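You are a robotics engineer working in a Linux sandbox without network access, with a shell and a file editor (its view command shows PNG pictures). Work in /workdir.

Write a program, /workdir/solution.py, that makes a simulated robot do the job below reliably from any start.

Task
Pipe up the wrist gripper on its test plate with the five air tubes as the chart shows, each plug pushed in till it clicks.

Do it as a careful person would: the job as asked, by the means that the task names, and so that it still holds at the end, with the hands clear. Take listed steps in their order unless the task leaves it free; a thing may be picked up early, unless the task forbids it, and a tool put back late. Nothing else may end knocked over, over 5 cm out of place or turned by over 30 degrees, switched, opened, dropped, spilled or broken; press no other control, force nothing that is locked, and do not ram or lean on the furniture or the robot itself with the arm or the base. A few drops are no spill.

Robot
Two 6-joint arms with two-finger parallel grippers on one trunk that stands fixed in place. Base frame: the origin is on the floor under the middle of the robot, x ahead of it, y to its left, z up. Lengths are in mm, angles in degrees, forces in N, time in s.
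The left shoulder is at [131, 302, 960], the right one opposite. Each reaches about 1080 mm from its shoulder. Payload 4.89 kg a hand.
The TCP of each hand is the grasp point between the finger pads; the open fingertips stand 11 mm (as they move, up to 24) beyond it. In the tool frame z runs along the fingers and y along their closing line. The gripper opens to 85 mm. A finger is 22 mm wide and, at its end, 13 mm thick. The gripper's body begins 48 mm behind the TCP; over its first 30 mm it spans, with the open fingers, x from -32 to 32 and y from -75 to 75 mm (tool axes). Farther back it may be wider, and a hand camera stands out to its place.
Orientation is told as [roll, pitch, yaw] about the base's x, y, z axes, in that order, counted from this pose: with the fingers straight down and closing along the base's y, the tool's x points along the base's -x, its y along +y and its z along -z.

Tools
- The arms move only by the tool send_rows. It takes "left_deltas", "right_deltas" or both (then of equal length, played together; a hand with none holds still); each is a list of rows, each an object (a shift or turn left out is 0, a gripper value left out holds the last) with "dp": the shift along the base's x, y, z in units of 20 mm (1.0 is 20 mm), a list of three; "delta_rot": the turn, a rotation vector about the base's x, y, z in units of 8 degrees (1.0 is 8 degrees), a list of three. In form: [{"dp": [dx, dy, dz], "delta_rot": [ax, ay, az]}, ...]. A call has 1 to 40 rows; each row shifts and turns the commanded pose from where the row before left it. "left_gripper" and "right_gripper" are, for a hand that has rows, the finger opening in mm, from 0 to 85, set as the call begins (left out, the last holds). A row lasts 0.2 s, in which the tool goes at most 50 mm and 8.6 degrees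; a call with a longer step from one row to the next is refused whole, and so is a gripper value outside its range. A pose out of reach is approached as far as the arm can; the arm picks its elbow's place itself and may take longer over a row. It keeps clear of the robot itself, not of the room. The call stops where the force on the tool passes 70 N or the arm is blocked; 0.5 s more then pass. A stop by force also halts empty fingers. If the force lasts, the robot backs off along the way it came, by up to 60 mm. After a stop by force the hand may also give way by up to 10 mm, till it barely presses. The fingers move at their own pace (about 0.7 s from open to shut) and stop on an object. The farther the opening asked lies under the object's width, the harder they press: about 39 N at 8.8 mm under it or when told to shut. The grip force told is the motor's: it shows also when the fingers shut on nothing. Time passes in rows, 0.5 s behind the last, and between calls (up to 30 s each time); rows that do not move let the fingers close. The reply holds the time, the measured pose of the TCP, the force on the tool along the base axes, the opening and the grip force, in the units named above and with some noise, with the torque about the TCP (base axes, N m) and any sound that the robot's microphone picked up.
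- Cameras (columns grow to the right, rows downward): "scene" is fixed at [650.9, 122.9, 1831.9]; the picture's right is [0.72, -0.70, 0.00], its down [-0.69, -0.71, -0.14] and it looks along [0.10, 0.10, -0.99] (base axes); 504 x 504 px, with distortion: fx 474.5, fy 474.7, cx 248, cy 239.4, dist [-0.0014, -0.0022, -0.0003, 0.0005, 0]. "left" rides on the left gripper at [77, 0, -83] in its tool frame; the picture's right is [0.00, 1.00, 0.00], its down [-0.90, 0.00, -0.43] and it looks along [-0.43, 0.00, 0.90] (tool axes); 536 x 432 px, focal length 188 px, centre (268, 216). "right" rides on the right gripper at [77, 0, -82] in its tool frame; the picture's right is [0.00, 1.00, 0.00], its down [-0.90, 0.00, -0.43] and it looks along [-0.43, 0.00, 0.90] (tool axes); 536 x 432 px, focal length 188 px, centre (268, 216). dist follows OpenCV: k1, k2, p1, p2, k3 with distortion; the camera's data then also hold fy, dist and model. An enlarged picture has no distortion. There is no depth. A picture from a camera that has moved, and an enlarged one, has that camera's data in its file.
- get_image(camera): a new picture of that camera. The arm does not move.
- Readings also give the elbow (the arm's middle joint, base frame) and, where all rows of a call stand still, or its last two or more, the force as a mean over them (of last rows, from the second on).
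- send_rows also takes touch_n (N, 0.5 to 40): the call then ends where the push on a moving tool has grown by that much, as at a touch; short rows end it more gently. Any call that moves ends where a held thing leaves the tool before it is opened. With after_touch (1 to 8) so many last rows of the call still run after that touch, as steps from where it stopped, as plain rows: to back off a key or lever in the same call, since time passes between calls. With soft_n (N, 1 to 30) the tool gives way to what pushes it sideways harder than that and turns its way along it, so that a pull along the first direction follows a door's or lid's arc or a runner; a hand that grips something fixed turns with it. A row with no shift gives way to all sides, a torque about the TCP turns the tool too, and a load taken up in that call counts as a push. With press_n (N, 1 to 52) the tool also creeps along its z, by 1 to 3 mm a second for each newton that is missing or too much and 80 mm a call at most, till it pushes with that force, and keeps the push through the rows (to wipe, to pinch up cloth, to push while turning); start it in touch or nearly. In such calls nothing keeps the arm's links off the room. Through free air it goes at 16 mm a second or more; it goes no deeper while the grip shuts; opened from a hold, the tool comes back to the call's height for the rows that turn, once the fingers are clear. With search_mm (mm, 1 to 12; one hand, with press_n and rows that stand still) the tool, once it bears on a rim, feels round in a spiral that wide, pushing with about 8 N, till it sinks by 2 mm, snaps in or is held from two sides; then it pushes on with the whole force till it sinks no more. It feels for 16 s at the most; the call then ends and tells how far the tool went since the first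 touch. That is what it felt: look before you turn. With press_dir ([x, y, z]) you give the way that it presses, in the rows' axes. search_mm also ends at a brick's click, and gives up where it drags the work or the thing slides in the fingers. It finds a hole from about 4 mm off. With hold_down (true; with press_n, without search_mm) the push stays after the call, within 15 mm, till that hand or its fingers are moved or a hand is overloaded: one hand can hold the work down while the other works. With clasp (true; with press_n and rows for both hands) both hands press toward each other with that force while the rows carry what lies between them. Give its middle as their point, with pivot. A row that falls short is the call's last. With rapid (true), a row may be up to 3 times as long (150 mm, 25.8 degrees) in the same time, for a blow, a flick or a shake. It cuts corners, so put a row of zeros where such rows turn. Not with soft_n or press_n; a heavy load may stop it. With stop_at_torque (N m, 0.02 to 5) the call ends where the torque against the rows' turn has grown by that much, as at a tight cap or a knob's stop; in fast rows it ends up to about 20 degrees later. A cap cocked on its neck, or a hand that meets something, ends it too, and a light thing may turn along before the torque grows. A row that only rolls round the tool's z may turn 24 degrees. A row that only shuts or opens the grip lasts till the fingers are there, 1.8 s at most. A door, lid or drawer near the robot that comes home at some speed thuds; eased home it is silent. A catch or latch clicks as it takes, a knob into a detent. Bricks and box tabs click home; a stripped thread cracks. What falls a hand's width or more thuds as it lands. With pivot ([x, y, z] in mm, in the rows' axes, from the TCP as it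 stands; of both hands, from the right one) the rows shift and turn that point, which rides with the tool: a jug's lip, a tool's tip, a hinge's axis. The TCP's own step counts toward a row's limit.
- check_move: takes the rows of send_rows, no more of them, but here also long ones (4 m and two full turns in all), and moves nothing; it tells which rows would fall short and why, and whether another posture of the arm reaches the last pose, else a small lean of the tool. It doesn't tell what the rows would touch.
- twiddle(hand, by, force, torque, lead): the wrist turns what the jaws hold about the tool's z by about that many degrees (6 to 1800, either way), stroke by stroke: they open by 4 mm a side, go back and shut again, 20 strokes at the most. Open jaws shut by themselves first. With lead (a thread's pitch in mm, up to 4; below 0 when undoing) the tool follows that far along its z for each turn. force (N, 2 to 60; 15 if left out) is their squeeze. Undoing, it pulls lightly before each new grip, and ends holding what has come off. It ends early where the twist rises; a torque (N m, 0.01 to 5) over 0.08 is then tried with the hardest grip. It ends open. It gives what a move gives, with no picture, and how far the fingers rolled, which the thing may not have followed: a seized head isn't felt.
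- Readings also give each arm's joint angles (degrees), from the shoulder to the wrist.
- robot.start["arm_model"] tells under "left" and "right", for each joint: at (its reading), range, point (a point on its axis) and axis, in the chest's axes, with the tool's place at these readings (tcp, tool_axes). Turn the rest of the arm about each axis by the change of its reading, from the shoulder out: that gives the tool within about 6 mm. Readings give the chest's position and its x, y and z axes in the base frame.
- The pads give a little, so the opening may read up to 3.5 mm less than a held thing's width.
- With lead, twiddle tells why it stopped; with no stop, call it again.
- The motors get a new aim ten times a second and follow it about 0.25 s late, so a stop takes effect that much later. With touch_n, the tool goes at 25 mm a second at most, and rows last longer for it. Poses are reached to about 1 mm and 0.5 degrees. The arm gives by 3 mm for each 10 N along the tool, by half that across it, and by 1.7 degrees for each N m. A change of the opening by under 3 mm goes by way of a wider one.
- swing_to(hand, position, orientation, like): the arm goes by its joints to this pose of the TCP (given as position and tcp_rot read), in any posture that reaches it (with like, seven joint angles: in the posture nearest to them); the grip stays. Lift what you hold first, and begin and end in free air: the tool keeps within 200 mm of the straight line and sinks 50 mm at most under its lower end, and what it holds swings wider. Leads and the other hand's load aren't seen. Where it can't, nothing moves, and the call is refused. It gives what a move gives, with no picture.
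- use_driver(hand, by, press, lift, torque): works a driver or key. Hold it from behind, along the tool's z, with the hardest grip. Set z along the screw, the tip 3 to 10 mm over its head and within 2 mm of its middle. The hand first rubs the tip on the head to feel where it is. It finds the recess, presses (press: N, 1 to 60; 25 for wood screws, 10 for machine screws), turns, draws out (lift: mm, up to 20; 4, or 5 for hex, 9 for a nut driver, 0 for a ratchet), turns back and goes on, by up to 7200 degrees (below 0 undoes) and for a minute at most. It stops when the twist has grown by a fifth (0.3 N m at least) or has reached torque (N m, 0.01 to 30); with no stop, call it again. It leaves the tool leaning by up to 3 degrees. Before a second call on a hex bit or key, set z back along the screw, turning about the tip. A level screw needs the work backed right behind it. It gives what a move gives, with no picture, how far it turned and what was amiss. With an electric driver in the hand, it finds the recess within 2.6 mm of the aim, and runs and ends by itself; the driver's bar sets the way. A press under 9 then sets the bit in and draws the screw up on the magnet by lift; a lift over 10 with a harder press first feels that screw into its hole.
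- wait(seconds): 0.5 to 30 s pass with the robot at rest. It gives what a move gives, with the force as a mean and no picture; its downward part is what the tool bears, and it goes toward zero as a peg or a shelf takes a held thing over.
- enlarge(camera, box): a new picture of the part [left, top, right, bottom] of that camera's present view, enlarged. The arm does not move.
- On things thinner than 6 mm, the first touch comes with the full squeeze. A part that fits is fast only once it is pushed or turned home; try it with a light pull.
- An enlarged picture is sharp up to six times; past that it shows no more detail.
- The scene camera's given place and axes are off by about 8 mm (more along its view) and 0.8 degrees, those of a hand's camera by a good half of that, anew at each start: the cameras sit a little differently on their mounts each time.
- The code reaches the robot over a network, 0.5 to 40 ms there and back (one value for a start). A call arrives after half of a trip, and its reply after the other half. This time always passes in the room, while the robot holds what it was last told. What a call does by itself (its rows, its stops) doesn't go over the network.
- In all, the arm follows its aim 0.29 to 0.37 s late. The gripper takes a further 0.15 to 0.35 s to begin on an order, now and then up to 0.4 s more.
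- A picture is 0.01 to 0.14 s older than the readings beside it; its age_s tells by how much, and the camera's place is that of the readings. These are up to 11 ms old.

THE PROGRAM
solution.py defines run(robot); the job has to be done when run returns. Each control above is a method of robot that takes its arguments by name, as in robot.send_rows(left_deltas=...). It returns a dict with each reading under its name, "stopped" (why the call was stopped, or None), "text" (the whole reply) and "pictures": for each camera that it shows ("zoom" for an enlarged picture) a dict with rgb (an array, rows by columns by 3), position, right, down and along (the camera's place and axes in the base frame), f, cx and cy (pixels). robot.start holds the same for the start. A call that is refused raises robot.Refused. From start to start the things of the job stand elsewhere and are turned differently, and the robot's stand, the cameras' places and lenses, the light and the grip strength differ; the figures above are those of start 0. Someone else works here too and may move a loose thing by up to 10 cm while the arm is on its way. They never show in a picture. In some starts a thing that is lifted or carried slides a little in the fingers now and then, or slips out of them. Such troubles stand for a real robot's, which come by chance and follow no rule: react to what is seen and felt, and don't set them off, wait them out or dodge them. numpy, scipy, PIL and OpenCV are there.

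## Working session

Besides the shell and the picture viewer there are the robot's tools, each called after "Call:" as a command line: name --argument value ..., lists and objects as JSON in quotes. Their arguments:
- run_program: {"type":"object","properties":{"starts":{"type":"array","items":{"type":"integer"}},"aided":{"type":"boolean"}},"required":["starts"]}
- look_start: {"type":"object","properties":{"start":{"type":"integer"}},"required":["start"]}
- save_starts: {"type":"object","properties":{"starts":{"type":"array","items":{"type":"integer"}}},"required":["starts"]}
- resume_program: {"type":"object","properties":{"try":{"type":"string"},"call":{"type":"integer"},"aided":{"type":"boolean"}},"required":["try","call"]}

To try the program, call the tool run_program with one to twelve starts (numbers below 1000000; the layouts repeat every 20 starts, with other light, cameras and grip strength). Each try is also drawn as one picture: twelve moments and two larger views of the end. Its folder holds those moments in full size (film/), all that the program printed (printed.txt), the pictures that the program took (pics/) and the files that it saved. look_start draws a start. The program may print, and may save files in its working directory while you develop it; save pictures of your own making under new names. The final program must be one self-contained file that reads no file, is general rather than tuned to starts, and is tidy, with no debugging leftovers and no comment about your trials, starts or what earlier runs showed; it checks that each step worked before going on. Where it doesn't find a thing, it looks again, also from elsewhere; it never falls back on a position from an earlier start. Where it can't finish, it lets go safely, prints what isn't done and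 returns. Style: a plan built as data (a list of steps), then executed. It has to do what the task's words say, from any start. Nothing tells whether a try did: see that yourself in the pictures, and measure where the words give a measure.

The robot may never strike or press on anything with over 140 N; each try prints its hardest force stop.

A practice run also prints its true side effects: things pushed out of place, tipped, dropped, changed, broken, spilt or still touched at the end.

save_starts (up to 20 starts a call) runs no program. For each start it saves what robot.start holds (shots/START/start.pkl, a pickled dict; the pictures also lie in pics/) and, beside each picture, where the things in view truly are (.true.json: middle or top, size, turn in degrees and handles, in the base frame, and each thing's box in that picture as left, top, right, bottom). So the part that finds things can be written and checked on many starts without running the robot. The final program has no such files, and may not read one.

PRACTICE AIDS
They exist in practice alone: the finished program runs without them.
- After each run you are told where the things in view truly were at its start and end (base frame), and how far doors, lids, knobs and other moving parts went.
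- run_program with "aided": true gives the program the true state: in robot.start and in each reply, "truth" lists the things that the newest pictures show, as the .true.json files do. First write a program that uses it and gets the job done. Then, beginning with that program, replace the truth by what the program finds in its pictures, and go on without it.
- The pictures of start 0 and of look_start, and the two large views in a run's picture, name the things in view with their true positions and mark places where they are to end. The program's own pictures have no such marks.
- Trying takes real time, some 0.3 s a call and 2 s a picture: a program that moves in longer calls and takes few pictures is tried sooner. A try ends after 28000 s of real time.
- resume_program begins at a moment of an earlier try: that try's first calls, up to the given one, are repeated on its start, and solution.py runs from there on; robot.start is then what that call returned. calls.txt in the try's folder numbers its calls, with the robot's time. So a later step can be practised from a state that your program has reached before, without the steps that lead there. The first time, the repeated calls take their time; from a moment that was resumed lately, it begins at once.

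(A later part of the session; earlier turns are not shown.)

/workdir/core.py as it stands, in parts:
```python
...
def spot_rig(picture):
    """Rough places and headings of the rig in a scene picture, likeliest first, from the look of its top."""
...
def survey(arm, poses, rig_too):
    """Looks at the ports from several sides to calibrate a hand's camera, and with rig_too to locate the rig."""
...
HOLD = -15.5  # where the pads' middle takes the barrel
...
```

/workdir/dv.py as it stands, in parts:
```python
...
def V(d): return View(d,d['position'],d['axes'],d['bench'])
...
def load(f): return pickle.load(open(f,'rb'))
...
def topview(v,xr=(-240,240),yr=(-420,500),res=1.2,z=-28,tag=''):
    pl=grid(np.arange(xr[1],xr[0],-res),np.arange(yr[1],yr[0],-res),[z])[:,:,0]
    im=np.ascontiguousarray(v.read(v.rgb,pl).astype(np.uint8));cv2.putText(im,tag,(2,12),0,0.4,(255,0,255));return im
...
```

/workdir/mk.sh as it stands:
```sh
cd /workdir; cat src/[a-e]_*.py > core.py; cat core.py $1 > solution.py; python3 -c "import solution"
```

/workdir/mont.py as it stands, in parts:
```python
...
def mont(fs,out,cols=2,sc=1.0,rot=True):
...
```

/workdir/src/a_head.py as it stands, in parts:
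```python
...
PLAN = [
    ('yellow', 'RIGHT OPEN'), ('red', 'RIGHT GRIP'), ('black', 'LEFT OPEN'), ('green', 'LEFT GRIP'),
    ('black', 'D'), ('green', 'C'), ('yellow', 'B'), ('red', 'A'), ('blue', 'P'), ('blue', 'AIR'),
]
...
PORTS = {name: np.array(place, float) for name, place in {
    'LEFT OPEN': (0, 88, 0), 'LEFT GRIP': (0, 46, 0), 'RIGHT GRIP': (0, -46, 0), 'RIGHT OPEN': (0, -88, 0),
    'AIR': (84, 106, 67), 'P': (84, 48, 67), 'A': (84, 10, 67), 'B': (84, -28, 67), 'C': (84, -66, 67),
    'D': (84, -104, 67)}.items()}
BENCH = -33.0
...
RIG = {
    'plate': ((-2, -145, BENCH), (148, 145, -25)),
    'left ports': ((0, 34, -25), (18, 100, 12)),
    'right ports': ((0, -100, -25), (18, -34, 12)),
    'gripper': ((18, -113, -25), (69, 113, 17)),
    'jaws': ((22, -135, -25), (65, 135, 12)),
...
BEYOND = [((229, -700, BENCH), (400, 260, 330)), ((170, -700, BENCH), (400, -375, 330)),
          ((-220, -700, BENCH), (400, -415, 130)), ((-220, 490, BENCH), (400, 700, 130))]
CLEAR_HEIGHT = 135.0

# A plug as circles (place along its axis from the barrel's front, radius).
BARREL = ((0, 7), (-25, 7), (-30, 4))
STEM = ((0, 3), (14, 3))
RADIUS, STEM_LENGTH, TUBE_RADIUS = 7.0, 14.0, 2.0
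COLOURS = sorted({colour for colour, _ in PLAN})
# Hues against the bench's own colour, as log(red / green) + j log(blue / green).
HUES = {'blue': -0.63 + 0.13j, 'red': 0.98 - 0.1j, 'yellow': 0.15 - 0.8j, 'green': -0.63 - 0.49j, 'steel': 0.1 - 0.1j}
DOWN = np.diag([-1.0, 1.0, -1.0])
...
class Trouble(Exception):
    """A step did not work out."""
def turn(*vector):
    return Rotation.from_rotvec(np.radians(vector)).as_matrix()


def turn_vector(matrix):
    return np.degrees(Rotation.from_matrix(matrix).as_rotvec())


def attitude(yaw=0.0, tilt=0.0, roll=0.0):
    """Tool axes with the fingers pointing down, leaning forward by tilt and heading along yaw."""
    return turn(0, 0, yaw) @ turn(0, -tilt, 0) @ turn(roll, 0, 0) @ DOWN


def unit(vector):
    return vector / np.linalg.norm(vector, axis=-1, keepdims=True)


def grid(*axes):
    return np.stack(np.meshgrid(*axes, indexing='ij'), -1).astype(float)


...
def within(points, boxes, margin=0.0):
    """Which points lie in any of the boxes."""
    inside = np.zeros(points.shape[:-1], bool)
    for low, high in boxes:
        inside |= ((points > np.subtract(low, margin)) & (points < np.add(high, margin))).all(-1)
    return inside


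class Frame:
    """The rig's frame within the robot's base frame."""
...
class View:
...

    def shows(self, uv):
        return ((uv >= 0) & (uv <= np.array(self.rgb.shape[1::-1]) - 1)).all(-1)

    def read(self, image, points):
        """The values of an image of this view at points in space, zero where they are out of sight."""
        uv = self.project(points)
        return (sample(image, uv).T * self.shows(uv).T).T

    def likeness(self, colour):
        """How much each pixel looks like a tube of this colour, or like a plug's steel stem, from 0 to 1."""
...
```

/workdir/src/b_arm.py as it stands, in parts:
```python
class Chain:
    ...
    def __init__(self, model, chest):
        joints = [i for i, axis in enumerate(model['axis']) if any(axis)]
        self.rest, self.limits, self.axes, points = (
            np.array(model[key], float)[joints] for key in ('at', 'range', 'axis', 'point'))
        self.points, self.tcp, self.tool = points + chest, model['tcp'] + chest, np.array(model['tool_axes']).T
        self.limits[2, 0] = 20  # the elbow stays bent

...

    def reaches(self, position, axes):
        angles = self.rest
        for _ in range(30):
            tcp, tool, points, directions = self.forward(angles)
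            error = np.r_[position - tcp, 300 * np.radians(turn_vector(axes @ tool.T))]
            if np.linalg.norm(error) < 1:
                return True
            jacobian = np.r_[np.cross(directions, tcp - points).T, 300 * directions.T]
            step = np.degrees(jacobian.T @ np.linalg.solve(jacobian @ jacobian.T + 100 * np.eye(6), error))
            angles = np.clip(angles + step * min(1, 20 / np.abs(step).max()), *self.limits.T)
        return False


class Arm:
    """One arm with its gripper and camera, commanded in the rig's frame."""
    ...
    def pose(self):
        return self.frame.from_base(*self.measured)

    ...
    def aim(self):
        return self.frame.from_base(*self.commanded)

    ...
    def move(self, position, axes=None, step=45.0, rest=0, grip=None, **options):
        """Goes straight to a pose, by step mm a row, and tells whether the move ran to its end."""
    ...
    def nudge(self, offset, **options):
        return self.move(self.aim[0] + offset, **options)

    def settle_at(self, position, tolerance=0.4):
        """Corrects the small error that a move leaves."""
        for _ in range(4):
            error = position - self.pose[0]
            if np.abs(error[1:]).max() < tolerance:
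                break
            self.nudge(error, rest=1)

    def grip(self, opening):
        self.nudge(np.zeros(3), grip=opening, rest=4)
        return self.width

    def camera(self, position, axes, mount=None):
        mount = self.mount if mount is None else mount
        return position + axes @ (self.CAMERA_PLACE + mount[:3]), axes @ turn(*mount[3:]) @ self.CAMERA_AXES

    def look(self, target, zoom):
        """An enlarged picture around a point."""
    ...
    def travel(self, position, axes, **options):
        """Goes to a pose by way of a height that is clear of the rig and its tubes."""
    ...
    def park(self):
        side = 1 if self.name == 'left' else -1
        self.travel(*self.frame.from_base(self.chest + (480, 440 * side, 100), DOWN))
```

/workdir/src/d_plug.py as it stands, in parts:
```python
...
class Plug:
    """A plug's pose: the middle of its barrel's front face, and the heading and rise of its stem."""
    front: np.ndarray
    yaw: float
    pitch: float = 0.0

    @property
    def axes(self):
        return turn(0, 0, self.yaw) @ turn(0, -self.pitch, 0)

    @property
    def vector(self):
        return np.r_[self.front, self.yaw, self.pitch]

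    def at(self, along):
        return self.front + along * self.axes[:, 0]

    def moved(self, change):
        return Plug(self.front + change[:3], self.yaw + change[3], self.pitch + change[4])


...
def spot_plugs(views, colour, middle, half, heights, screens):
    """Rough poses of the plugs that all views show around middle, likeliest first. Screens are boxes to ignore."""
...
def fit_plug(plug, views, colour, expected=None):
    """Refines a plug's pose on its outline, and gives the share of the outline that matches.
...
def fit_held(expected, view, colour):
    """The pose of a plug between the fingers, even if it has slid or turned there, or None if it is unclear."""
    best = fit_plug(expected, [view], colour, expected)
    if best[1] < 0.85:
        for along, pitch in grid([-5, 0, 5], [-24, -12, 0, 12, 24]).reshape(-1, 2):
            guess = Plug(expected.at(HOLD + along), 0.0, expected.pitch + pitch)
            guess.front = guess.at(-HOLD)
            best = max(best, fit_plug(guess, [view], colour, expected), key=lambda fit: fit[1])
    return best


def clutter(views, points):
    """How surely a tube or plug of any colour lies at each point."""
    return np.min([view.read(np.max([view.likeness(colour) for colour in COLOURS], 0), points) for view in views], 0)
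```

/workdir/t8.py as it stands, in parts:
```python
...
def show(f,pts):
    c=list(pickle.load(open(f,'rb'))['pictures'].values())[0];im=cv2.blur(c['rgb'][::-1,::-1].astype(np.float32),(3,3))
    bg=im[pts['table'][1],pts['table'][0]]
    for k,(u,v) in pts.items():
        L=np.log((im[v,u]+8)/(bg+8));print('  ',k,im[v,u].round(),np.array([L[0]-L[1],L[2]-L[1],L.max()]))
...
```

View /workdir/v/a.png

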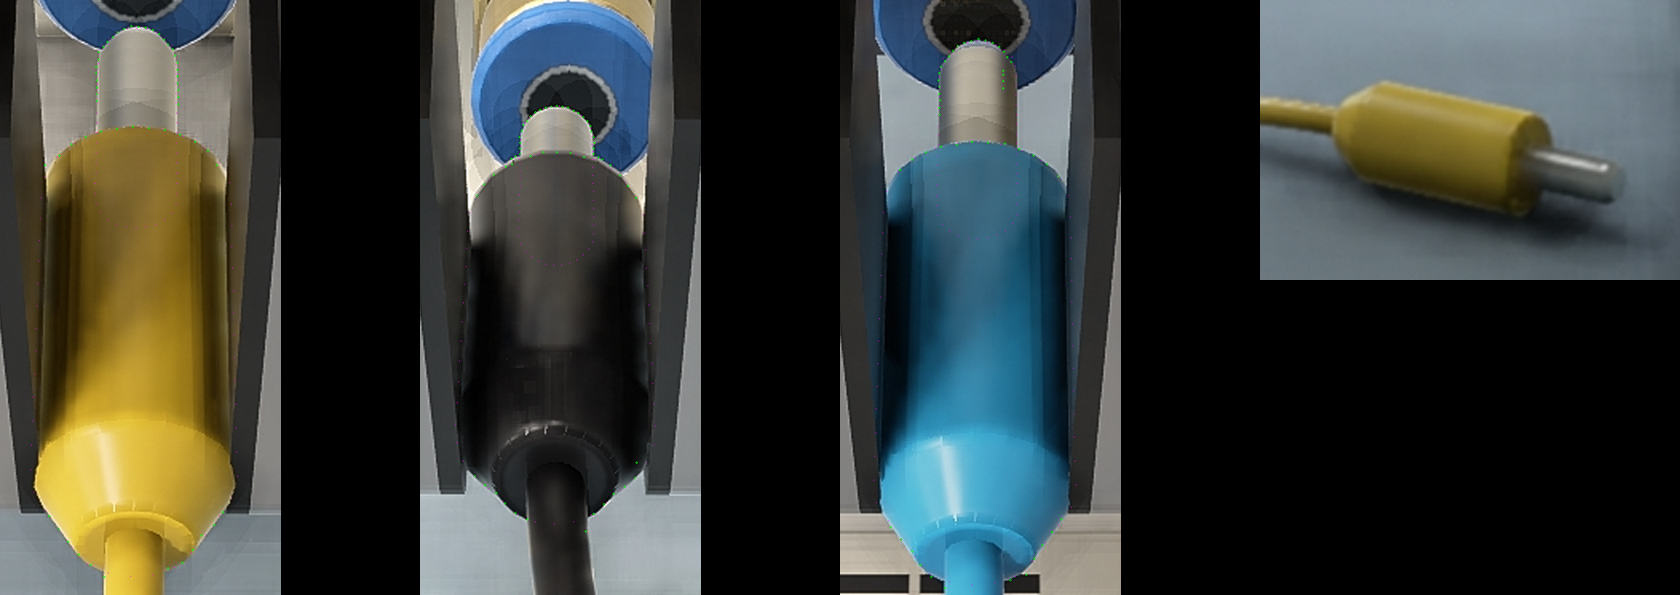

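```bash
cd /workdir; python3 - <<'E'
s=open('src/d_plug.py').read()
a=s.index("def clutter(")
s=s[:a]+'''def heading(yaw):
    return np.stack([np.cos(np.radians(yaw)), np.sin(np.radians(yaw)), 0 * yaw], -1)


def trace_tube(view, colour, plug):
    """Follows the tube from a plug's tail, and gives its course on the bench as points 8 mm apart with headings."""
    point, yaw = view.onto(plug.at(-31), BENCH + TUBE_RADIUS), plug.yaw + 180
    bends, stretch = np.arange(-45, 46, 5.0), np.arange(2, 12.1, 2)[:, None]
    course, faint = [], 0
    while len(course) < 60 and faint < 3:
        first = point + heading(yaw + bends)[:, None, None] * stretch
        second = first[:, :, -1:] + heading(yaw + bends[:, None] + bends)[:, :, None] * stretch
        score = sum(view.read(view.likeness(colour), leg).mean(-1) for leg in (first, second)) / 2
        best = (score - 0.002 * np.abs(bends[:, None]) - 0.002 * np.abs(bends)).max(1).argmax()
        faint = faint + 1 if score[best].max() < 0.3 else 0
        yaw += bends[best]
        point = point + 8 * heading(yaw)
        course.append(np.r_[point, yaw])
    return np.array(course[:len(course) - faint]).reshape(-1, 4)


def fit_tube(view, colour, point, yaw):
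    """The tube's middle and heading next to where it is expected, or None if it isn't there."""
    lines = grid(np.arange(-12, 12.1, 0.5), np.arange(-24, 25, 4)).reshape(-1, 2)
    middles, ahead = point + lines[:, :1] * heading(yaw + 90), heading(yaw + lines[:, 1])
    strips = middles[:, None] + ahead[:, None] * np.arange(-12, 13, 2)[:, None]
    aside = heading(yaw + lines[:, 1] + 90)[:, None]
    score = sum(weight * view.read(view.likeness(colour), strips + offset * aside).mean(1)
                for offset, weight in ((-6, -0.3), (-1.3, 0.4), (0, 0.2), (1.3, 0.4), (6, -0.3)))
    best = (score - 0.01 * np.abs(lines[:, 0])).argmax()
    return (middles[best], yaw + lines[best, 1]) if score[best] > 0.35 else None


def clutter(views, colours, middle, yaw, along, across):
    """The share that tubes and plugs cover of two strips of the bench, one on each side of a line."""
    half = grid(np.arange(*along, 2), np.arange(*across, 1.5), [0]).reshape(-1, 3)
    points = np.r_[middle[:2], max(middle[2] - 3, BENCH + 3)] + np.r_[half, half * (1, -1, 1)] @ turn(0, 0, yaw).T
    return np.min([np.max([view.read(view.likeness(colour), points) for colour in colours], 0)
                   for view in views], 0).mean()


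'''
s=s.replace("    return best\n\n\ndef heading","    return best\n\n\ndef heading")
open('src/d_plug.py','w').write(s)
s=open('src/a_head.py').read()
s=s.replace('''    def shows(self, uv):''','''    def onto(self, point, height):
        """Where the line of sight through a point meets a level plane."""
        ray = point - self.position
        return self.position + ray * (height - self.position[2]) / ray[2]

    def shows(self, uv):''')
s=s.replace("RADIUS, STEM_LENGTH, TUBE_RADIUS = 7.0, 14.0, 2.0\n","RADIUS, STEM_LENGTH, TUBE_RADIUS = 7.0, 14.0, 2.0\nHOLD = -15.5  # where the pads' middle takes the barrel\n")
s=s.replace("BARREL = ((0, 7), (-25, 7), (-30, 4))\nSTEM = ((0, 3), (14, 3))","BARREL = ((0, 6.5), (-0.5, 7), (-25, 7), (-29.7, 4))\nSTEM = ((0, 3), (13.5, 3), (14, 2.5))")
open('src/a_head.py','w').write(s)
s=open('src/b_arm.py').read()
s=s.replace('''            if np.abs(error[1:]).max() < tolerance:
                break
            self.nudge(error, rest=1)
''','''            if np.abs(error[1:]).max() < tolerance:
                return
            self.nudge(error, rest=1)
        if np.linalg.norm(position - self.pose[0]) > 2:
            raise Trouble(f'the {self.name} hand did not get to its place')
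''')
s=s.replace('''    def reaches(self, position, axes):
        return self.chain''','''    @property
    def heard_click(self):
        return any('heard' in line and ('snap' in line or 'click' in line) for line in self.reply['text'].splitlines())

    def reaches(self, position, axes):
        return self.chain''')
s=s.replace("self.limits[2, 0] = 20","self.limits[2, 0] = 15")
open('src/b_arm.py','w').write(s)
E
cat > src/e_job.py <<'E'
# Camera poses for the surveys: heading, tilt, spin about the line of sight, distance.
SURVEYS = {
    'left': [(0, 35, 0, 330), (0, 40, 60, 260), (30, 40, 0, 240), (0, 58, 0, 260), (-30, 40, 0, 240),
             (0, 40, -60, 260), (0, 45, 0, 230), (0, 20, 0, 160), (0, 15, 0, 260)],
    'right': [(10, 45, 0, 300), (35, 40, 0, 250), (20, 45, 50, 290), (20, 58, 0, 250), (20, 45, -50, 290)],
}
# Places from which the left camera overlooks the bench; the first two show all of it.
LOOKOUTS = np.array([(-135, 260, 320), (-135, -190, 320), (-170, 30, 300), (-110, 380, 360), (-170, -280, 380)], float)

FINGERTIP, FINGER_HALF_WIDTH = 23.6, 11.0
OPENING, TUBE_OPENING = 26.0, 16.0
LOOK_HEIGHT = 85.0
STAND_OFF = 8.0
OVERDRIVE = 8.0  # so far beyond a stop the hand is sent, to push on it with some 25 N


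def box_points(low, high):
    return grid(*[np.linspace(a, b, int((b - a) / 9) + 2) for a, b in zip(low, high)]).reshape(-1, 3)


# The hand's bulk in tool axes: fingers, knuckles, links, body, connector and camera.
HAND = np.concatenate([box_points(*box) for box in (
    ((-11, -26, -13), (11, 26, FINGERTIP)), ((-13, -46, -36), (13, 46, -13)), ((-14, -76, -95), (14, 76, -36)),
    ((-38, -40, -160), (38, 40, -50)), ((-57, -25, -120), (-35, 25, -85)), ((62, -22, -117), (97, 22, -84)))])


@dataclass
class Grasp:
    arm: Arm
    position: np.ndarray
    axes: np.ndarray
    lean: float


def is_near(point, others, distance):
    return any(np.linalg.norm((point - other)[:2]) < distance for other in others)


class Job:
    def __init__(self, robot):
        self.robot, self.frame = robot, Frame()
        self.left, self.right = (Arm(robot, name, self.frame) for name in ('left', 'right'))
        self.arms = [self.left]  # those whose cameras are calibrated
        self.entered = {}  # port: the colour of the plug that sticks in it
        self.clicked = set()
        self.last_seen = {}  # colour: place

    # Getting one's bearings

    def locate_rig(self):
        picture = self.robot.start['pictures']['scene']
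        for attempt in range(4):
            places = spot_rig(picture)
            self.frame.origin, yaw = places[min(max(attempt - 1, 0), len(places) - 1)]
            self.frame.axes = turn(0, 0, yaw)
            self.right.park()
            try:
                self.left.mount = np.zeros(6)
                return survey(self.left, SURVEYS['left'], rig_too=True)
            except Trouble as trouble:
                print(f'Looking for the rig again: {trouble}.')
                self.left.park()
                picture = self.robot.get_image(camera='scene')['pictures']['scene']
        raise Trouble('the rig was not found')

    def calibrate_right(self):
        self.left.park()
        survey(self.right, SURVEYS['right'], rig_too=False)
        self.right.park()
        self.arms.append(self.right)

    def plugged_boxes(self, colour=None):
        return [(PORTS[port] - (32, 7, 7), PORTS[port] + (0, 7, 7))
                for port, other in self.entered.items() if colour in (None, other)]

    def is_clear(self, position, axes):
        return not within(position + HAND @ axes.T, [*RIG.values(), *BEYOND, *self.plugged_boxes()], 3.0).any()

    # Finding plugs

    def overlook(self, lookout):
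        axes = attitude(tilt=8)
        self.left.travel(lookout - axes @ Arm.CAMERA_PLACE, axes, rest=1, grip=85)
        return self.left.look(np.array([lookout[0] + 120, lookout[1], BENCH]), 1.5)

    def loose_plugs(self, view, colour):
        screens = [*RIG.values(), *BEYOND, *self.plugged_boxes(colour)]
        return spot_plugs([view], colour, (0, view.position[1]), (240, 330), [BENCH + RADIUS], screens)

    def search(self, colour, phantoms):
        """Overlooks the bench from one place after another until it sees loose plugs of a colour."""
        side = self.last_seen.get(colour, self.left.aim[0])[1]
        views = []
        for lookout in sorted(LOOKOUTS[:2], key=lambda place: abs(place[1] - side)) + list(LOOKOUTS[2:]):
            views.append(self.overlook(lookout))
            plugs = [plug for plug in self.loose_plugs(views[-1], colour) if not is_near(plug.front, phantoms, 15)]
            if plugs:
                self.last_seen[colour] = plugs[0].front
                return plugs, views[-1:]
        return [], views

    def close_views(self, plug, axes):
        """Two views of a plug from close above it, the second from where the hand goes down."""
        arm, above = self.left, plug.at(HOLD) + (0, 0, LOOK_HEIGHT + 18)
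        aside = sorted((above + 100 * side * axes[:, 1] + (0, 0, 25) for side in (1, -1)),
                       key=lambda place: abs(abs(place[1]) - 250))
        aside = [place for place in aside if self.is_clear(place, axes) and arm.reaches(place, axes)]
        arm.travel(aside[0] if aside else above + axes @ (70, 0, -30), axes, rest=1, grip=OPENING)
        first = arm.look(plug.at(HOLD), 2.5)
        arm.move(above, rest=1)
        return [first, arm.look(plug.at(HOLD), 2.5)]

    def measure(self, views, plug, colour):
        """The exact pose of the plug that was spotted, or None if there is none."""
        heights = BENCH + RADIUS + np.arange(0, 31, 6)
        guesses = spot_plugs(views, colour, plug.at(HOLD)[:2], (50, 50), heights, self.plugged_boxes(colour))
        for guess in sorted(guesses, key=lambda guess: np.linalg.norm(guess.front - plug.front)):
            fitted, match = fit_plug(guess, views, colour)
            if match > 0.55 and np.linalg.norm((fitted.at(HOLD) - plug.at(HOLD))[:2]) < 28:
                fitted.front[2] += max(0, BENCH + RADIUS - fitted.at(HOLD)[2])
                return fitted
        return None

    # Taking hold

    def barrel_grasp(self, plug, leans=(0, 8, 15)):
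        """The most upright way for the left hand to take a plug by its barrel, or None."""
        for lean in leans:
            tilt = np.radians(plug.pitch + lean)
            axes = attitude(plug.yaw, plug.pitch + lean)
            room = plug.at(HOLD)[2] - BENCH - 0.8 - FINGER_HALF_WIDTH * abs(np.sin(tilt))
            position = plug.at(HOLD) - max(17.5, FINGERTIP - room / np.cos(tilt)) * axes[:, 2]
            if self.is_clear(position, axes) and self.left.reaches(position + (0, 0, LOOK_HEIGHT), axes):
                return Grasp(self.left, position, axes, lean)
        return None

    def tube_grasp(self, arm, point, yaw):
        """A way to pinch a tube that lies on the bench, or None."""
        for lean in (0, 7):
            axes = attitude((yaw + 90) % 180 - 90, lean)
            position = np.r_[point[:2], BENCH + 0.5 + 0.12 * lean] - FINGERTIP * axes[:, 2]
            if self.is_clear(position, axes) and arm.reaches(position + (0, 0, LOOK_HEIGHT), axes):
                return Grasp(arm, position, axes, lean)
        return None

    def take(self, grasp, opening, widths):
        """Goes down by feel, shuts the fingers, and checks by their gap that they hold the right thing."""
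        arm, hover = grasp.arm, grasp.position + (0, 0, 18)
        arm.move(hover + (0, 0, 30), grasp.axes, grip=opening)
        arm.move(hover, step=15, rest=1)
        arm.settle_at(hover, 0.7)
        arm.nudge(-18 * Z, step=5, touch_n=8)
        short = arm.pose[0][2] - grasp.position[2]
        if short > 2.5:
            raise Trouble('the fingers met something on the way down')
        if abs(short) > 0.4:
            arm.nudge(-short * Z)
        if not widths[0] < arm.grip(0) < widths[1]:
            raise Trouble(f'the fingers shut to {arm.width} mm')

    def let_go(self, arm, opening=OPENING):
        if arm.width < opening - 2:
            arm.grip(opening)
        if arm.aim[0][2] < CLEAR_HEIGHT:
            arm.move([*arm.aim[0][:2], CLEAR_HEIGHT], step=30)

    def pulls(self, colour, course, view):
        """Ways to drag a tube's loose end to a free place: cost, index of the pinch in its course, and goal."""
        others = [other for other in COLOURS if other != colour]
        anchors = [PORTS[port] - 30 * X for port, other in self.entered.items() if other == colour]
        end, found = course[0, :3] - 39 * heading(course[0, 3]), []
        for index in range(2, min(len(course) - 1, 22), 2):
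            point, yaw = course[index, :3], course[index, 3]
            if abs(yaw - course[0, 3]) > 70:
                break
            crowding = clutter([view], COLOURS, point, yaw, (-14, 15), (7, 24))
            bearing = np.degrees(np.arctan2(*(point - end)[1::-1]))
            for swerve, distance in grid(np.arange(-75, 76, 15), np.arange(50, 231, 30)).reshape(-1, 2):
                goal = point + distance * heading(bearing + swerve)
                back = unit(end - goal)
                plug = Plug(goal + np.linalg.norm(point - end) * back, np.degrees(np.arctan2(back[1], back[0])))
                tracks = np.r_[np.linspace(point, goal, 12), np.linspace(end, plug.at(15), 12)[4:]]
                if (within(goal, [WORK_AREA]) and within(plug.front, [HANDY_AREA])
                        and not within(tracks, [RIG['plate']], 10).any()
                        and not within(plug.at(HOLD), [RIG['plate']], 45)
                        and all(np.linalg.norm(goal - at) < np.linalg.norm(point - at) + 25 for at in anchors)):
                    landing = clutter([view], others, plug.front, plug.yaw, (-34, 20), (0, 34))
                    cost = 1500 * crowding + 1000 * landing + 0.4 * abs(swerve) - 2 * index
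                    found.append((cost + 0.4 * abs(plug.front[0] + 10) + 0.1 * distance, index, goal, plug))
        return sorted(found, key=lambda pull: pull[0])

    def drag(self, colour, courses, view, failed):
        """Pinches a tube and pulls its plug, which can't be taken where it lies, to a free place."""
        options = sorted(((*pull, course) for course in courses if len(course) > 3
                          for pull in self.pulls(colour, course, view)), key=lambda option: option[0])
        for _, index, goal, plug, course in options[:150]:
            point, yaw = course[index, :3], course[index, 3]
            if is_near(point, failed, 12) or not self.barrel_grasp(plug, leans=(0, 8)):
                continue
            twist = turn(0, 0, (plug.yaw - np.degrees(np.arctan2(*(course[0] - course[index])[1::-1])) + 180) % 360 - 180)
            grasps = [grasp for grasp in (self.tube_grasp(arm, point, yaw) for arm in self.arms) if grasp
                      and self.is_clear(goal + 30 * Z, twist @ grasp.axes)
                      and grasp.arm.reaches(goal + CLEAR_HEIGHT * Z, twist @ grasp.axes)]
            if grasps:
                break
        else:
            return False
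        failed.append(point)
        grasp = min(grasps, key=lambda grasp: grasp.lean)
        arm = grasp.arm
        if arm is self.right:
            self.left.park()
        try:
            arm.travel(grasp.position + LOOK_HEIGHT * Z, grasp.axes, rest=1, grip=TUBE_OPENING)
            found = fit_tube(arm.look(point, 2.5), colour, point, yaw)
            grasp = found and self.tube_grasp(arm, *found)
            if not grasp:
                raise Trouble('the tube is no longer there')
            self.take(grasp, TUBE_OPENING, (0.8, 5.5))
            arm.nudge(8 * Z)
            arm.move(np.r_[goal[:2], arm.aim[0][2]], twist @ grasp.axes, step=15)
            arm.nudge(-6 * Z)
            self.last_seen[colour] = plug.front
        finally:
            self.let_go(arm, TUBE_OPENING)
            if arm is self.right:
                arm.park()
        return True

    def fetch(self, colour):
        """Ends with a plug of this colour in the left hand, and gives its pose as it was taken."""
        others = [other for other in COLOURS if other != colour]
        phantoms, cramped, failed, tolerance = [], [], [], 0.03
        for _ in range(10):
            plugs, views = self.search(colour, phantoms)
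            options = [(grasp.lean + 300 * clutter(views, others, plug.front, plug.yaw, (-30, 14), (0, 28))
                        + 0.02 * abs(plug.front[1]), plug, grasp) for plug in plugs
                       for grasp in [self.barrel_grasp(plug)] if grasp and not is_near(plug.front, cramped, 15)]
            try:
                if not options:
                    if self.drag(colour, [trace_tube(views[0], colour, plug) for plug in plugs], views[0], failed):
                        phantoms.clear()
                    else:
                        tolerance += 0.06
                    cramped.clear()
                    continue
                _, spotted, grasp = min(options, key=lambda option: option[0])
                views = self.close_views(spotted, grasp.axes)
                plug = self.measure(views, spotted, colour)
                (cramped if plug else phantoms).append(spotted.front)
                grasp = plug and self.barrel_grasp(plug)
                if grasp and self.crowding(views, plug, colour) < tolerance:
                    self.take(grasp, OPENING, (12, 15.2))
                    return plug
            except Trouble as trouble:
                print(f'Taking the {colour} tube: {trouble}.')
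                self.let_go(self.left)
        raise Trouble(f'no {colour} plug could be taken')

    def crowding(self, views, plug, colour):
        others = [other for other in COLOURS if other != colour]
        return (clutter(views, COLOURS, plug.at(HOLD), plug.yaw, (-12, 13), (10.5, 27))
                + clutter(views, others, plug.at(HOLD) + 8 * Z, plug.yaw, (-12, 30), (0, 8)))

    # Plugging in

    def carry(self, position, axes=None, step=25, **options):
        arrived = self.left.move(position, axes, step=step, **options)
        if self.left.width < 11 or 'left the tool' in (self.left.reply['stopped'] or ''):
            raise Trouble('the plug slipped out of the fingers')
        if not arrived:
            raise Trouble('the hand was stopped on its way')

    @staticmethod
    def hand_pose(held, tip):
        """The hand's pose that lays a held plug level along the ports, its stem's tip at a point."""
        return tip - turn(0, held.pitch, 0) @ held.at(STEM_LENGTH), attitude(tilt=-held.pitch)

    def bring(self, held, port):
        """Carries a plug round the rig to the front of a port."""
        position, axes = self.hand_pose(held, PORTS[port] - STAND_OFF * X)
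        here = self.left.pose[0]
        height = position[2] + 25
        self.carry(here + 45 * Z, step=15)
        self.carry((min(here[0], -65), here[1], max(height, here[2] + 45)), axes)
        self.carry((-65, position[1], height))
        self.carry(position + 25 * Z)
        self.carry(position, step=5, touch_n=12)

    def check_hold(self, held, colour):
        """Measures how the plug sits between the fingers now (hand axes: forward, left, up)."""
        arm = self.left
        view = arm.look(arm.pose[0] + arm.pose[1] @ DOWN @ held.at(-6), 6)
        view.position, view.axes = arm.camera(np.zeros(3), DOWN)
        fitted, match = fit_held(held, view, colour)
        return Plug(fitted.front * (1, 0, 1), 0.0, fitted.pitch) if match > 0.5 else None

    def enter(self, held, colour, port):
        """Lines the plug up with a port and puts its stem in. Gives the hand's place at which the stem entered."""
        arm, mouth = self.left, PORTS[port]
        for attempt in range(3):
            for _ in range(3):
                held, before = self.check_hold(held, colour), held
                if held is None or not -24 < held.pitch < 14 or not arm.reaches(*self.hand_pose(held, mouth + 25 * X)):
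                    raise Trouble('the plug has slid too far in the fingers')
                if np.linalg.norm(held.at(STEM_LENGTH) - before.at(STEM_LENGTH)) < 3:
                    break
                self.carry(*self.hand_pose(held, mouth - STAND_OFF * X), step=5)
            position, axes = self.hand_pose(held, mouth)
            self.carry(position - 3 * X, axes, step=5, rest=1)
            arm.settle_at(position - 3 * X)
            self.carry(arm.aim[0] + 8 * X, step=2, rest=1)
            if attempt and (arm.pose[0] - position)[0] < 2:
                arm.nudge(-6 * X, step=2)
                arm.nudge(0 * X, rest=4, press_n=4, press_dir=list(self.frame.axes[:, 0]), search_mm=5)
                arm.move(arm.aim[0] + (arm.aim[1] - axes) @ DOWN @ held.at(STEM_LENGTH), axes)
            if (arm.pose[0] - position)[0] >= 2:
                return position
            self.carry(arm.aim[0] + (position[0] - STAND_OFF - arm.aim[0][0]) * X, step=3)
            self.carry(position - STAND_OFF * X, axes)
        raise Trouble('the stem did not find the bore')

    def push(self, port, depth):
        """Pushes along the port till the hand is sent to depth, listens for the click, and eases off."""
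        arm = self.left
        arm.nudge((depth - arm.aim[0][0]) * X, step=2, rest=2)
        if arm.heard_click:
            self.clicked.add(port)
        arm.nudge((arm.pose[0][0] - 0.5 - arm.aim[0][0]) * X, step=3)
        self.let_go(arm)

    def lay_down(self, side):
        """Lays the plug in the left hand on the bench beside the rig."""
        arm, axes = self.left, attitude(50 * side)
        here = arm.aim[0]
        if here[2] < 0.8 * PORTS['P'][2] + 40 and abs(here[1]) < 150:
            arm.move(here + (-5, 0, 25), step=10)
        spot = np.array([-70, 200 * side, BENCH + FINGERTIP + 3])
        arm.move((spot[0], here[1], arm.aim[0][2]), step=25)
        arm.move(spot + 35 * Z, axes, step=25)
        arm.move(spot, step=5, touch_n=5)

    def seat_gaps(self, ports):
        """How far the barrels in these ports stand off their mouths; None for one that doesn't show."""
        middle = np.mean([PORTS[port] for port in ports], 0) - 15 * X
        views = []
        for side in (1, -1):
            self.left.travel(np.array([middle[0] - 10, middle[1] + 50 * side, middle[2] + 120]), DOWN, rest=1, grip=85)
            views.append(self.left.look(middle, 2.5 if len(ports) == 1 else 1.5))
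        gaps = {}
        for port in ports:
            fits = [fit_plug(Plug(PORTS[port] - gap * X, 0.0), views, self.entered[port]) for gap in (0, 8)]
            plug, match = max(fits, key=lambda fit: fit[1])
            offset = PORTS[port] - plug.front
            gaps[port] = offset[0] if match > 0.35 and np.linalg.norm(offset[1:]) < 4 else None
        return gaps

    def press_home(self, port):
        """Pushes a plug that sticks in its port home by its tail, with the fingers nearly shut round the tube."""
        arm, gap = self.left, self.seat_gaps([port])[port]
        if gap is None or gap > STEM_LENGTH:
            del self.entered[port]
            raise Trouble('the plug is not in its port')
        home = PORTS[port] + (-29.2 - FINGER_HALF_WIDTH, 0, 17.5)
        start = home - (gap + 4) * X
        arm.travel(start + 30 * Z, DOWN, grip=20)
        arm.move(start, step=5, touch_n=10)
        arm.settle_at(start, 0.7)
        arm.grip(9)
        self.push(port, home[0] + OVERDRIVE + 3)
        if port not in self.clicked:
            gap = self.seat_gaps([port])[port]
            if gap is None or gap > 0.7:
                raise Trouble('the plug did not click')
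            self.clicked.add(port)

    def connect(self, colour, port):
        if port not in self.entered:
            plug = self.fetch(colour)
            position, axes = self.left.pose
            forward, _, up = (axes @ DOWN).T @ plug.axes[:, 0]
            held = Plug((axes @ DOWN).T @ (plug.front - position) * (1, 0, 1), 0.0, np.degrees(np.arctan2(up, forward)))
            try:
                self.bring(held, port)
                position = self.enter(held, colour, port)
            except Trouble:
                if self.left.width > 11:
                    self.lay_down(np.sign(plug.front[1]))
                raise
            self.entered[port] = colour
            self.push(port, position[0] + STEM_LENGTH + OVERDRIVE)
        if port not in self.clicked:
            self.press_home(port)

    def check_all(self):
        for height in {PORTS[port][2] for port in self.entered}:
            print(self.seat_gaps([port for port in self.entered if PORTS[port][2] == height]))


def run(robot):
    job = Job(robot)
    job.locate_rig()
    job.calibrate_right()
    for colour, port in PLAN:
        for _ in range(3):
            try:
                job.connect(colour, port)
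                break
            except Trouble as trouble:
                print(f'{colour} to {port}: {trouble}')
                job.let_go(job.left)
    job.check_all()
    job.left.park()
E
python3 - <<'E'
s=open('/workdir/src/a_head.py').read()
s=s.replace("CLEAR_HEIGHT = 135.0\n","WORK_AREA = ((-185, -330, BENCH - 5), (150, 440, 0))\nHANDY_AREA = ((-130, -300, BENCH - 5), (120, 420, 0))\nCLEAR_HEIGHT = 135.0\n")
open('/workdir/src/a_head.py','w').write(s)
E
cat > dev1.py <<'E'


# ---------------- development wrapper
import pickle, time
np.set_printoptions(precision=1, suppress=True, linewidth=200)
STATE = {'n': 0, 'truth': [], 't': 0}
_print = print
LOG = open('log.txt', 'w')
def log(*a): _print(*a, file=LOG, flush=True)
def print(*a): _print(f"[{STATE['t']:.0f}s n{STATE['n']}]", *a); log('!!', *a)
def true_plugs(frame, colour, yaw=None):
    out = []
    for t in STATE['truth']:
        if t['name'] == colour + ' tube plug':
            y = t['yaw'] + 90 - turn_vector(frame.axes)[2]
            if yaw is not None and abs((y - yaw + 180) % 360 - 180) > 90: y += 180
            p = Plug(frame.axes.T @ (np.array(t['centre'], float) - frame.origin), (y + 180) % 360 - 180, t['tilt'] - 90)
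            p.front = p.at(8); out.append(p)
    return out
def save(kind, **data):
    STATE['n'] += 1
    def pack(v):
        if isinstance(v, View): return dict(rgb=v.rgb.astype(np.uint8), f=v.f, cx=v.centre[0], cy=v.centre[1], position=v.position, axes=v.axes, bench=v.bench_colour)
        if isinstance(v, Plug): return dict(front=v.front, yaw=v.yaw, pitch=v.pitch)
        if isinstance(v, list): return [pack(x) for x in v]
        return v
    job = STATE['job']
    data['truth'] = {c: pack(true_plugs(job.frame, c)) for c in COLOURS}
    data['entered'] = dict(job.entered)
    pickle.dump({k: pack(v) for k, v in data.items()}, open(f"{STATE['n']:03d}_{kind}.pkl", 'wb'))
    return STATE['n']
def fmt(p): return 'None' if p is None else f'({p.front[0]:.1f},{p.front[1]:.1f},{p.front[2]:.1f}) y{p.yaw:.0f} p{p.pitch:.1f}'
def short(ps): return ' '.join(f'({p.front[0]:.0f},{p.front[1]:.0f},{p.front[2]:.0f},y{p.yaw:.0f})' for p in ps)
class Spy:
    def __init__(s, robot): s.r = robot; s.start = robot.start; s.Refused = robot.Refused; STATE['calls'] = 0
    def __getattr__(s, name):
        def call(**kw):
            rep = getattr(s.r, name)(**kw); STATE['calls'] += 1
            if 'truth' in rep and rep.get('pictures'): STATE['truth'] = rep['truth']
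            if 't' in rep: STATE['t'] = rep['t']
            if rep.get('stopped'): log('      STOP', STATE['t'], 'call', STATE['calls'], rep['stopped'][:110])
            for line in rep['text'].split('\n'):
                if 'heard' in line and 'snap' not in line: log('      ', line)
            return rep
        return call
def hook(cls, name):
    def deco(f):
        old = getattr(cls, name); setattr(cls, name, lambda *a, **k: f(old, *a, **k))
    return deco
def ghook(name):
    def deco(f):
        old = globals()[name]; globals()[name] = lambda *a, **k: f(old, *a, **k)
    return deco
@hook(Job, '__init__')
def _(old, s, robot): STATE['job'] = s; old(s, robot)
@hook(Job, 'calibrate_right')
def _(old, s):
    old(s); log('rig', s.frame.origin, turn_vector(s.frame.axes), 'mounts', s.left.mount, s.right.mount, s.left.bench_colour, s.right.bench_colour, 't', STATE['t'])
    pickle.dump((s.frame.origin, s.frame.axes, s.left.mount, s.right.mount, s.left.bench_colour, s.right.bench_colour), open('calib.pkl', 'wb'))
@hook(Job, 'connect')
def _(old, s, colour, port): STATE['colour'] = colour; log(colour, port, 't', STATE['t'], 'call', STATE['calls']); old(s, colour, port)
@hook(Job, 'loose_plugs')
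def _(old, s, view, colour):
    est = old(s, view, colour); n = save('over', view=view, colour=colour, ests=est)
    tr = [p for p in true_plugs(s.frame, colour) if all(np.linalg.norm(p.front - PORTS[k]) > 20 for k in s.entered)]
    log('  ', n, 'over', short(est), '| true', short(tr))
    return est
@hook(Job, 'measure')
def _(old, s, views, plug, colour):
    est = old(s, views, plug, colour)
    tr = min(true_plugs(s.frame, colour, (est or plug).yaw), key=lambda p: np.linalg.norm(p.front - plug.front), default=None)
    n = save('close', views=views, colour=colour, plug=plug, est=est, true=tr)
    log('  ', n, 'close', fmt(est), '| true', fmt(tr), 'crowd %.3f' % s.crowding(views, est, colour) if est else '')
    return est
@hook(Job, 'take')
def _(old, s, g, *a):
    try: old(s, g, *a)
    finally: log('      take', g.arm.name, 'lean', g.lean, 'at', g.position, 'err', g.arm.pose[0] - g.position, 'w', g.arm.width)
@hook(Job, 'drag')
def _(old, s, colour, *a):
    log('      drag', [len(c) for c in a[0]]); r = old(s, colour, *a); log('      dragged', r, s.last_seen.get(colour)); return r
@ghook('fit_tube')
def _(old, view, colour, point, yaw):
    r = old(view, colour, point, yaw); n = save('tube', view=view, colour=colour, point=point, yaw=yaw); log('  ', n, 'tube', point, round(yaw), r); return r
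@ghook('fit_held')
def _(old, held, view, colour):
    est, match = old(held, view, colour)
    job = STATE['job']; position, axes = job.left.pose; up = axes @ DOWN
    p = min(true_plugs(job.frame, colour), key=lambda p: np.linalg.norm(p.at(-8) - position - 18 * axes[:, 2]), default=None); tr = None
    if p is not None:
        tr = Plug(up.T @ (p.at(-8) - position), 0, p.pitch - np.degrees(np.arcsin(up[2, 0]))); tr.front = tr.at(8)
    n = save('held', view=view, colour=colour, held=held, true=tr, est=est, pose=job.left.pose, tag='', local=True)
    log('  ', n, 'held', fmt(held), '| est', fmt(est), '%.2f' % match, '| true', fmt(tr), 'w', job.left.width)
    return est, match
@hook(Arm, 'nudge')
def _(old, s, offset, **k):
    r = old(s, offset, **k)
    if k.get('step') == 2 and k.get('rest') == 2: log('      pushed', s.pose[0], s.force, s.heard_click)
    if 'search_mm' in k: print('search', s.pose[0], s.force)
    return r
@hook(Arm, 'move')
def _(old, s, *a, **k):
    r = old(s, *a, **k)
    if k.get('step') == 2 and k.get('rest') == 1: log('      entered', s.pose[0] - s.aim[0], s.force)
    if not r and not s.reply['stopped'] and 'search_mm' not in k: log('      SHORT', s.name, a[0], s.pose[0])
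    return r
@hook(Job, 'seat_gaps')
def _(old, s, ports):
    STATE['views'] = []; r = old(s, ports); n = save('seat', views=STATE['views'], colour='', ports=ports)
    log('  ', n, 'gaps', {k: None if v is None else round(float(v), 1) for k, v in r.items()}); return r
@hook(Arm, 'look')
def _(old, s, *a):
    v = old(s, *a); STATE.setdefault('views', []).append(v); del STATE['views'][:-2]; return v
real_run = run
def run(robot):
    t = time.time(); real_run(Spy(robot)); _print('clicked', len(STATE['job'].clicked), 'real', round(time.time() - t), 'cpu', round(time.process_time()))
E
sh mk.sh dev1.py; rm -f log.txt; cat > u9.py <<'E'
from dv import *
import time
class Fake: pass
r=Fake();r.start=load('shots/0/start.pkl');job=Job(r);job.frame.origin=np.array([816,180,773.]);job.arms.append(job.right)
ims=[]
for n,col in ((10,'black'),(17,'green'),(17,'black'),(30,'black'),(61,'blue'),(6,'red')):
    d=load(glob.glob(f'runs/011*/{n:03d}_*')[0]);v=V(d['view']);job.entered=d['seated'];y=v.position[1];t=time.time()
    im=topview(v,yr=(y-320,y+320),z=-31);px=lambda p:(int((y+320-p[1])/1.2),int((240-p[0])/1.2))
    pl=job.loose_plugs(v,col);t1=time.time();best=[]
    for p in pl:
        c=trace_tube(v,col,p)
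        for q in c: cv2.circle(im,px(q),1,(255,0,255))
        best+=[(*x,c) for x in job.pulls(col,c,v)[:1]]
    if best:
        _,i,g,pp,c=min(best,key=lambda b:b[0]);cv2.arrowedLine(im,px(c[i]),px(g),(255,255,255));cv2.line(im,px(pp.front),px(pp.at(-30)),(255,128,0),3)
    print(col,[fmt(p) for p in pl],[getattr(job.barrel_grasp(p),'lean',None) for p in pl],round(t1-t,1),round(time.time()-t1,1));ims.append(im)
mont(ims,'v/a.png',3,1,rot=False)
E
python3 u9.py
```

```text
black ['(181.0,-311.6,-26.0) y-15 p0.0', '(203.7,-281.9,-26.0) y-30 p0.0'] [None, None] 0.8 1.3
green ['(155.5,-207.0,-26.0) y-15 p0.0', '(169.5,-163.0,-26.0) y0 p0.0'] [None, None] 0.7 1.0
black ['(151.2,-237.2,-26.0) y-30 p0.0'] [None] 0.6 0.5
black ['(149.7,-236.1,-26.0) y-30 p0.0'] [None] 0.6 0.4
blue ['(-102.5,170.4,-26.0) y105 p0.0'] [0] 0.6 0.4
red ['(181.5,276.9,-26.0) y0 p0.0', '(181.5,314.4,-26.0) y0 p0.0'] [8, 8] 0.6 1.4
```

View /workdir/v/a.png

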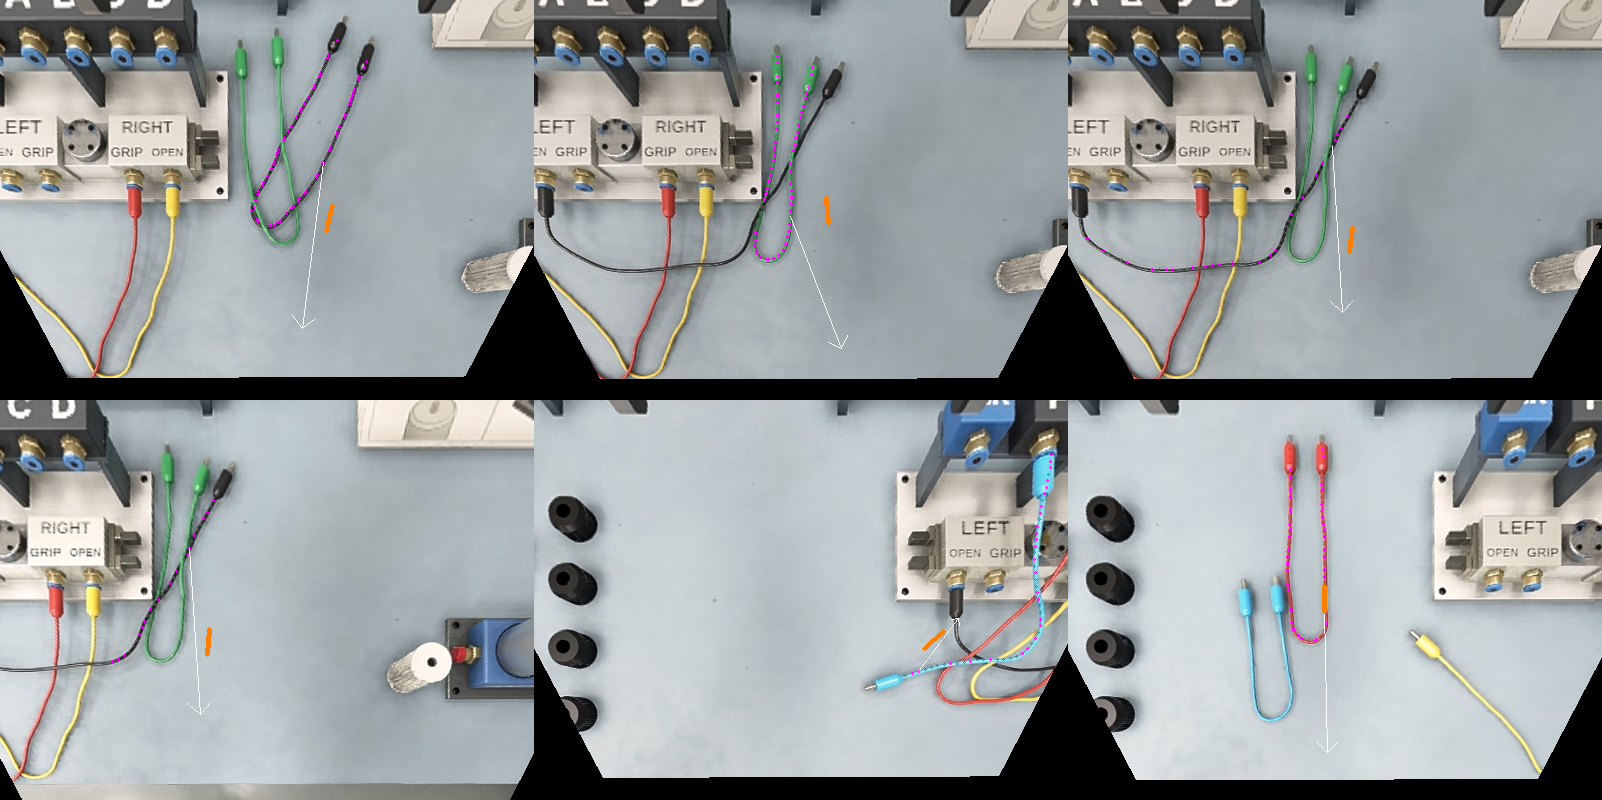

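```bash
cd /workdir; python3 - <<'E'
s=open('src/e_job.py').read()
s=s.replace("and not within(tracks, [RIG['plate']], 10).any()\n                        and not within(plug.at(HOLD), [RIG['plate']], 45)","and not within(tracks, [RIG['plate']], 10).any() and not within(plug.at(HOLD), [RIG['plate']], 45)\n                        and not within(np.r_[tracks, [goal]] + 25 * Z, self.plugged_boxes(), 25).any()")
open('src/e_job.py','w').write(s)
E
sh mk.sh dev1.py; rm -f log.txt
```

```text
(no output)
```

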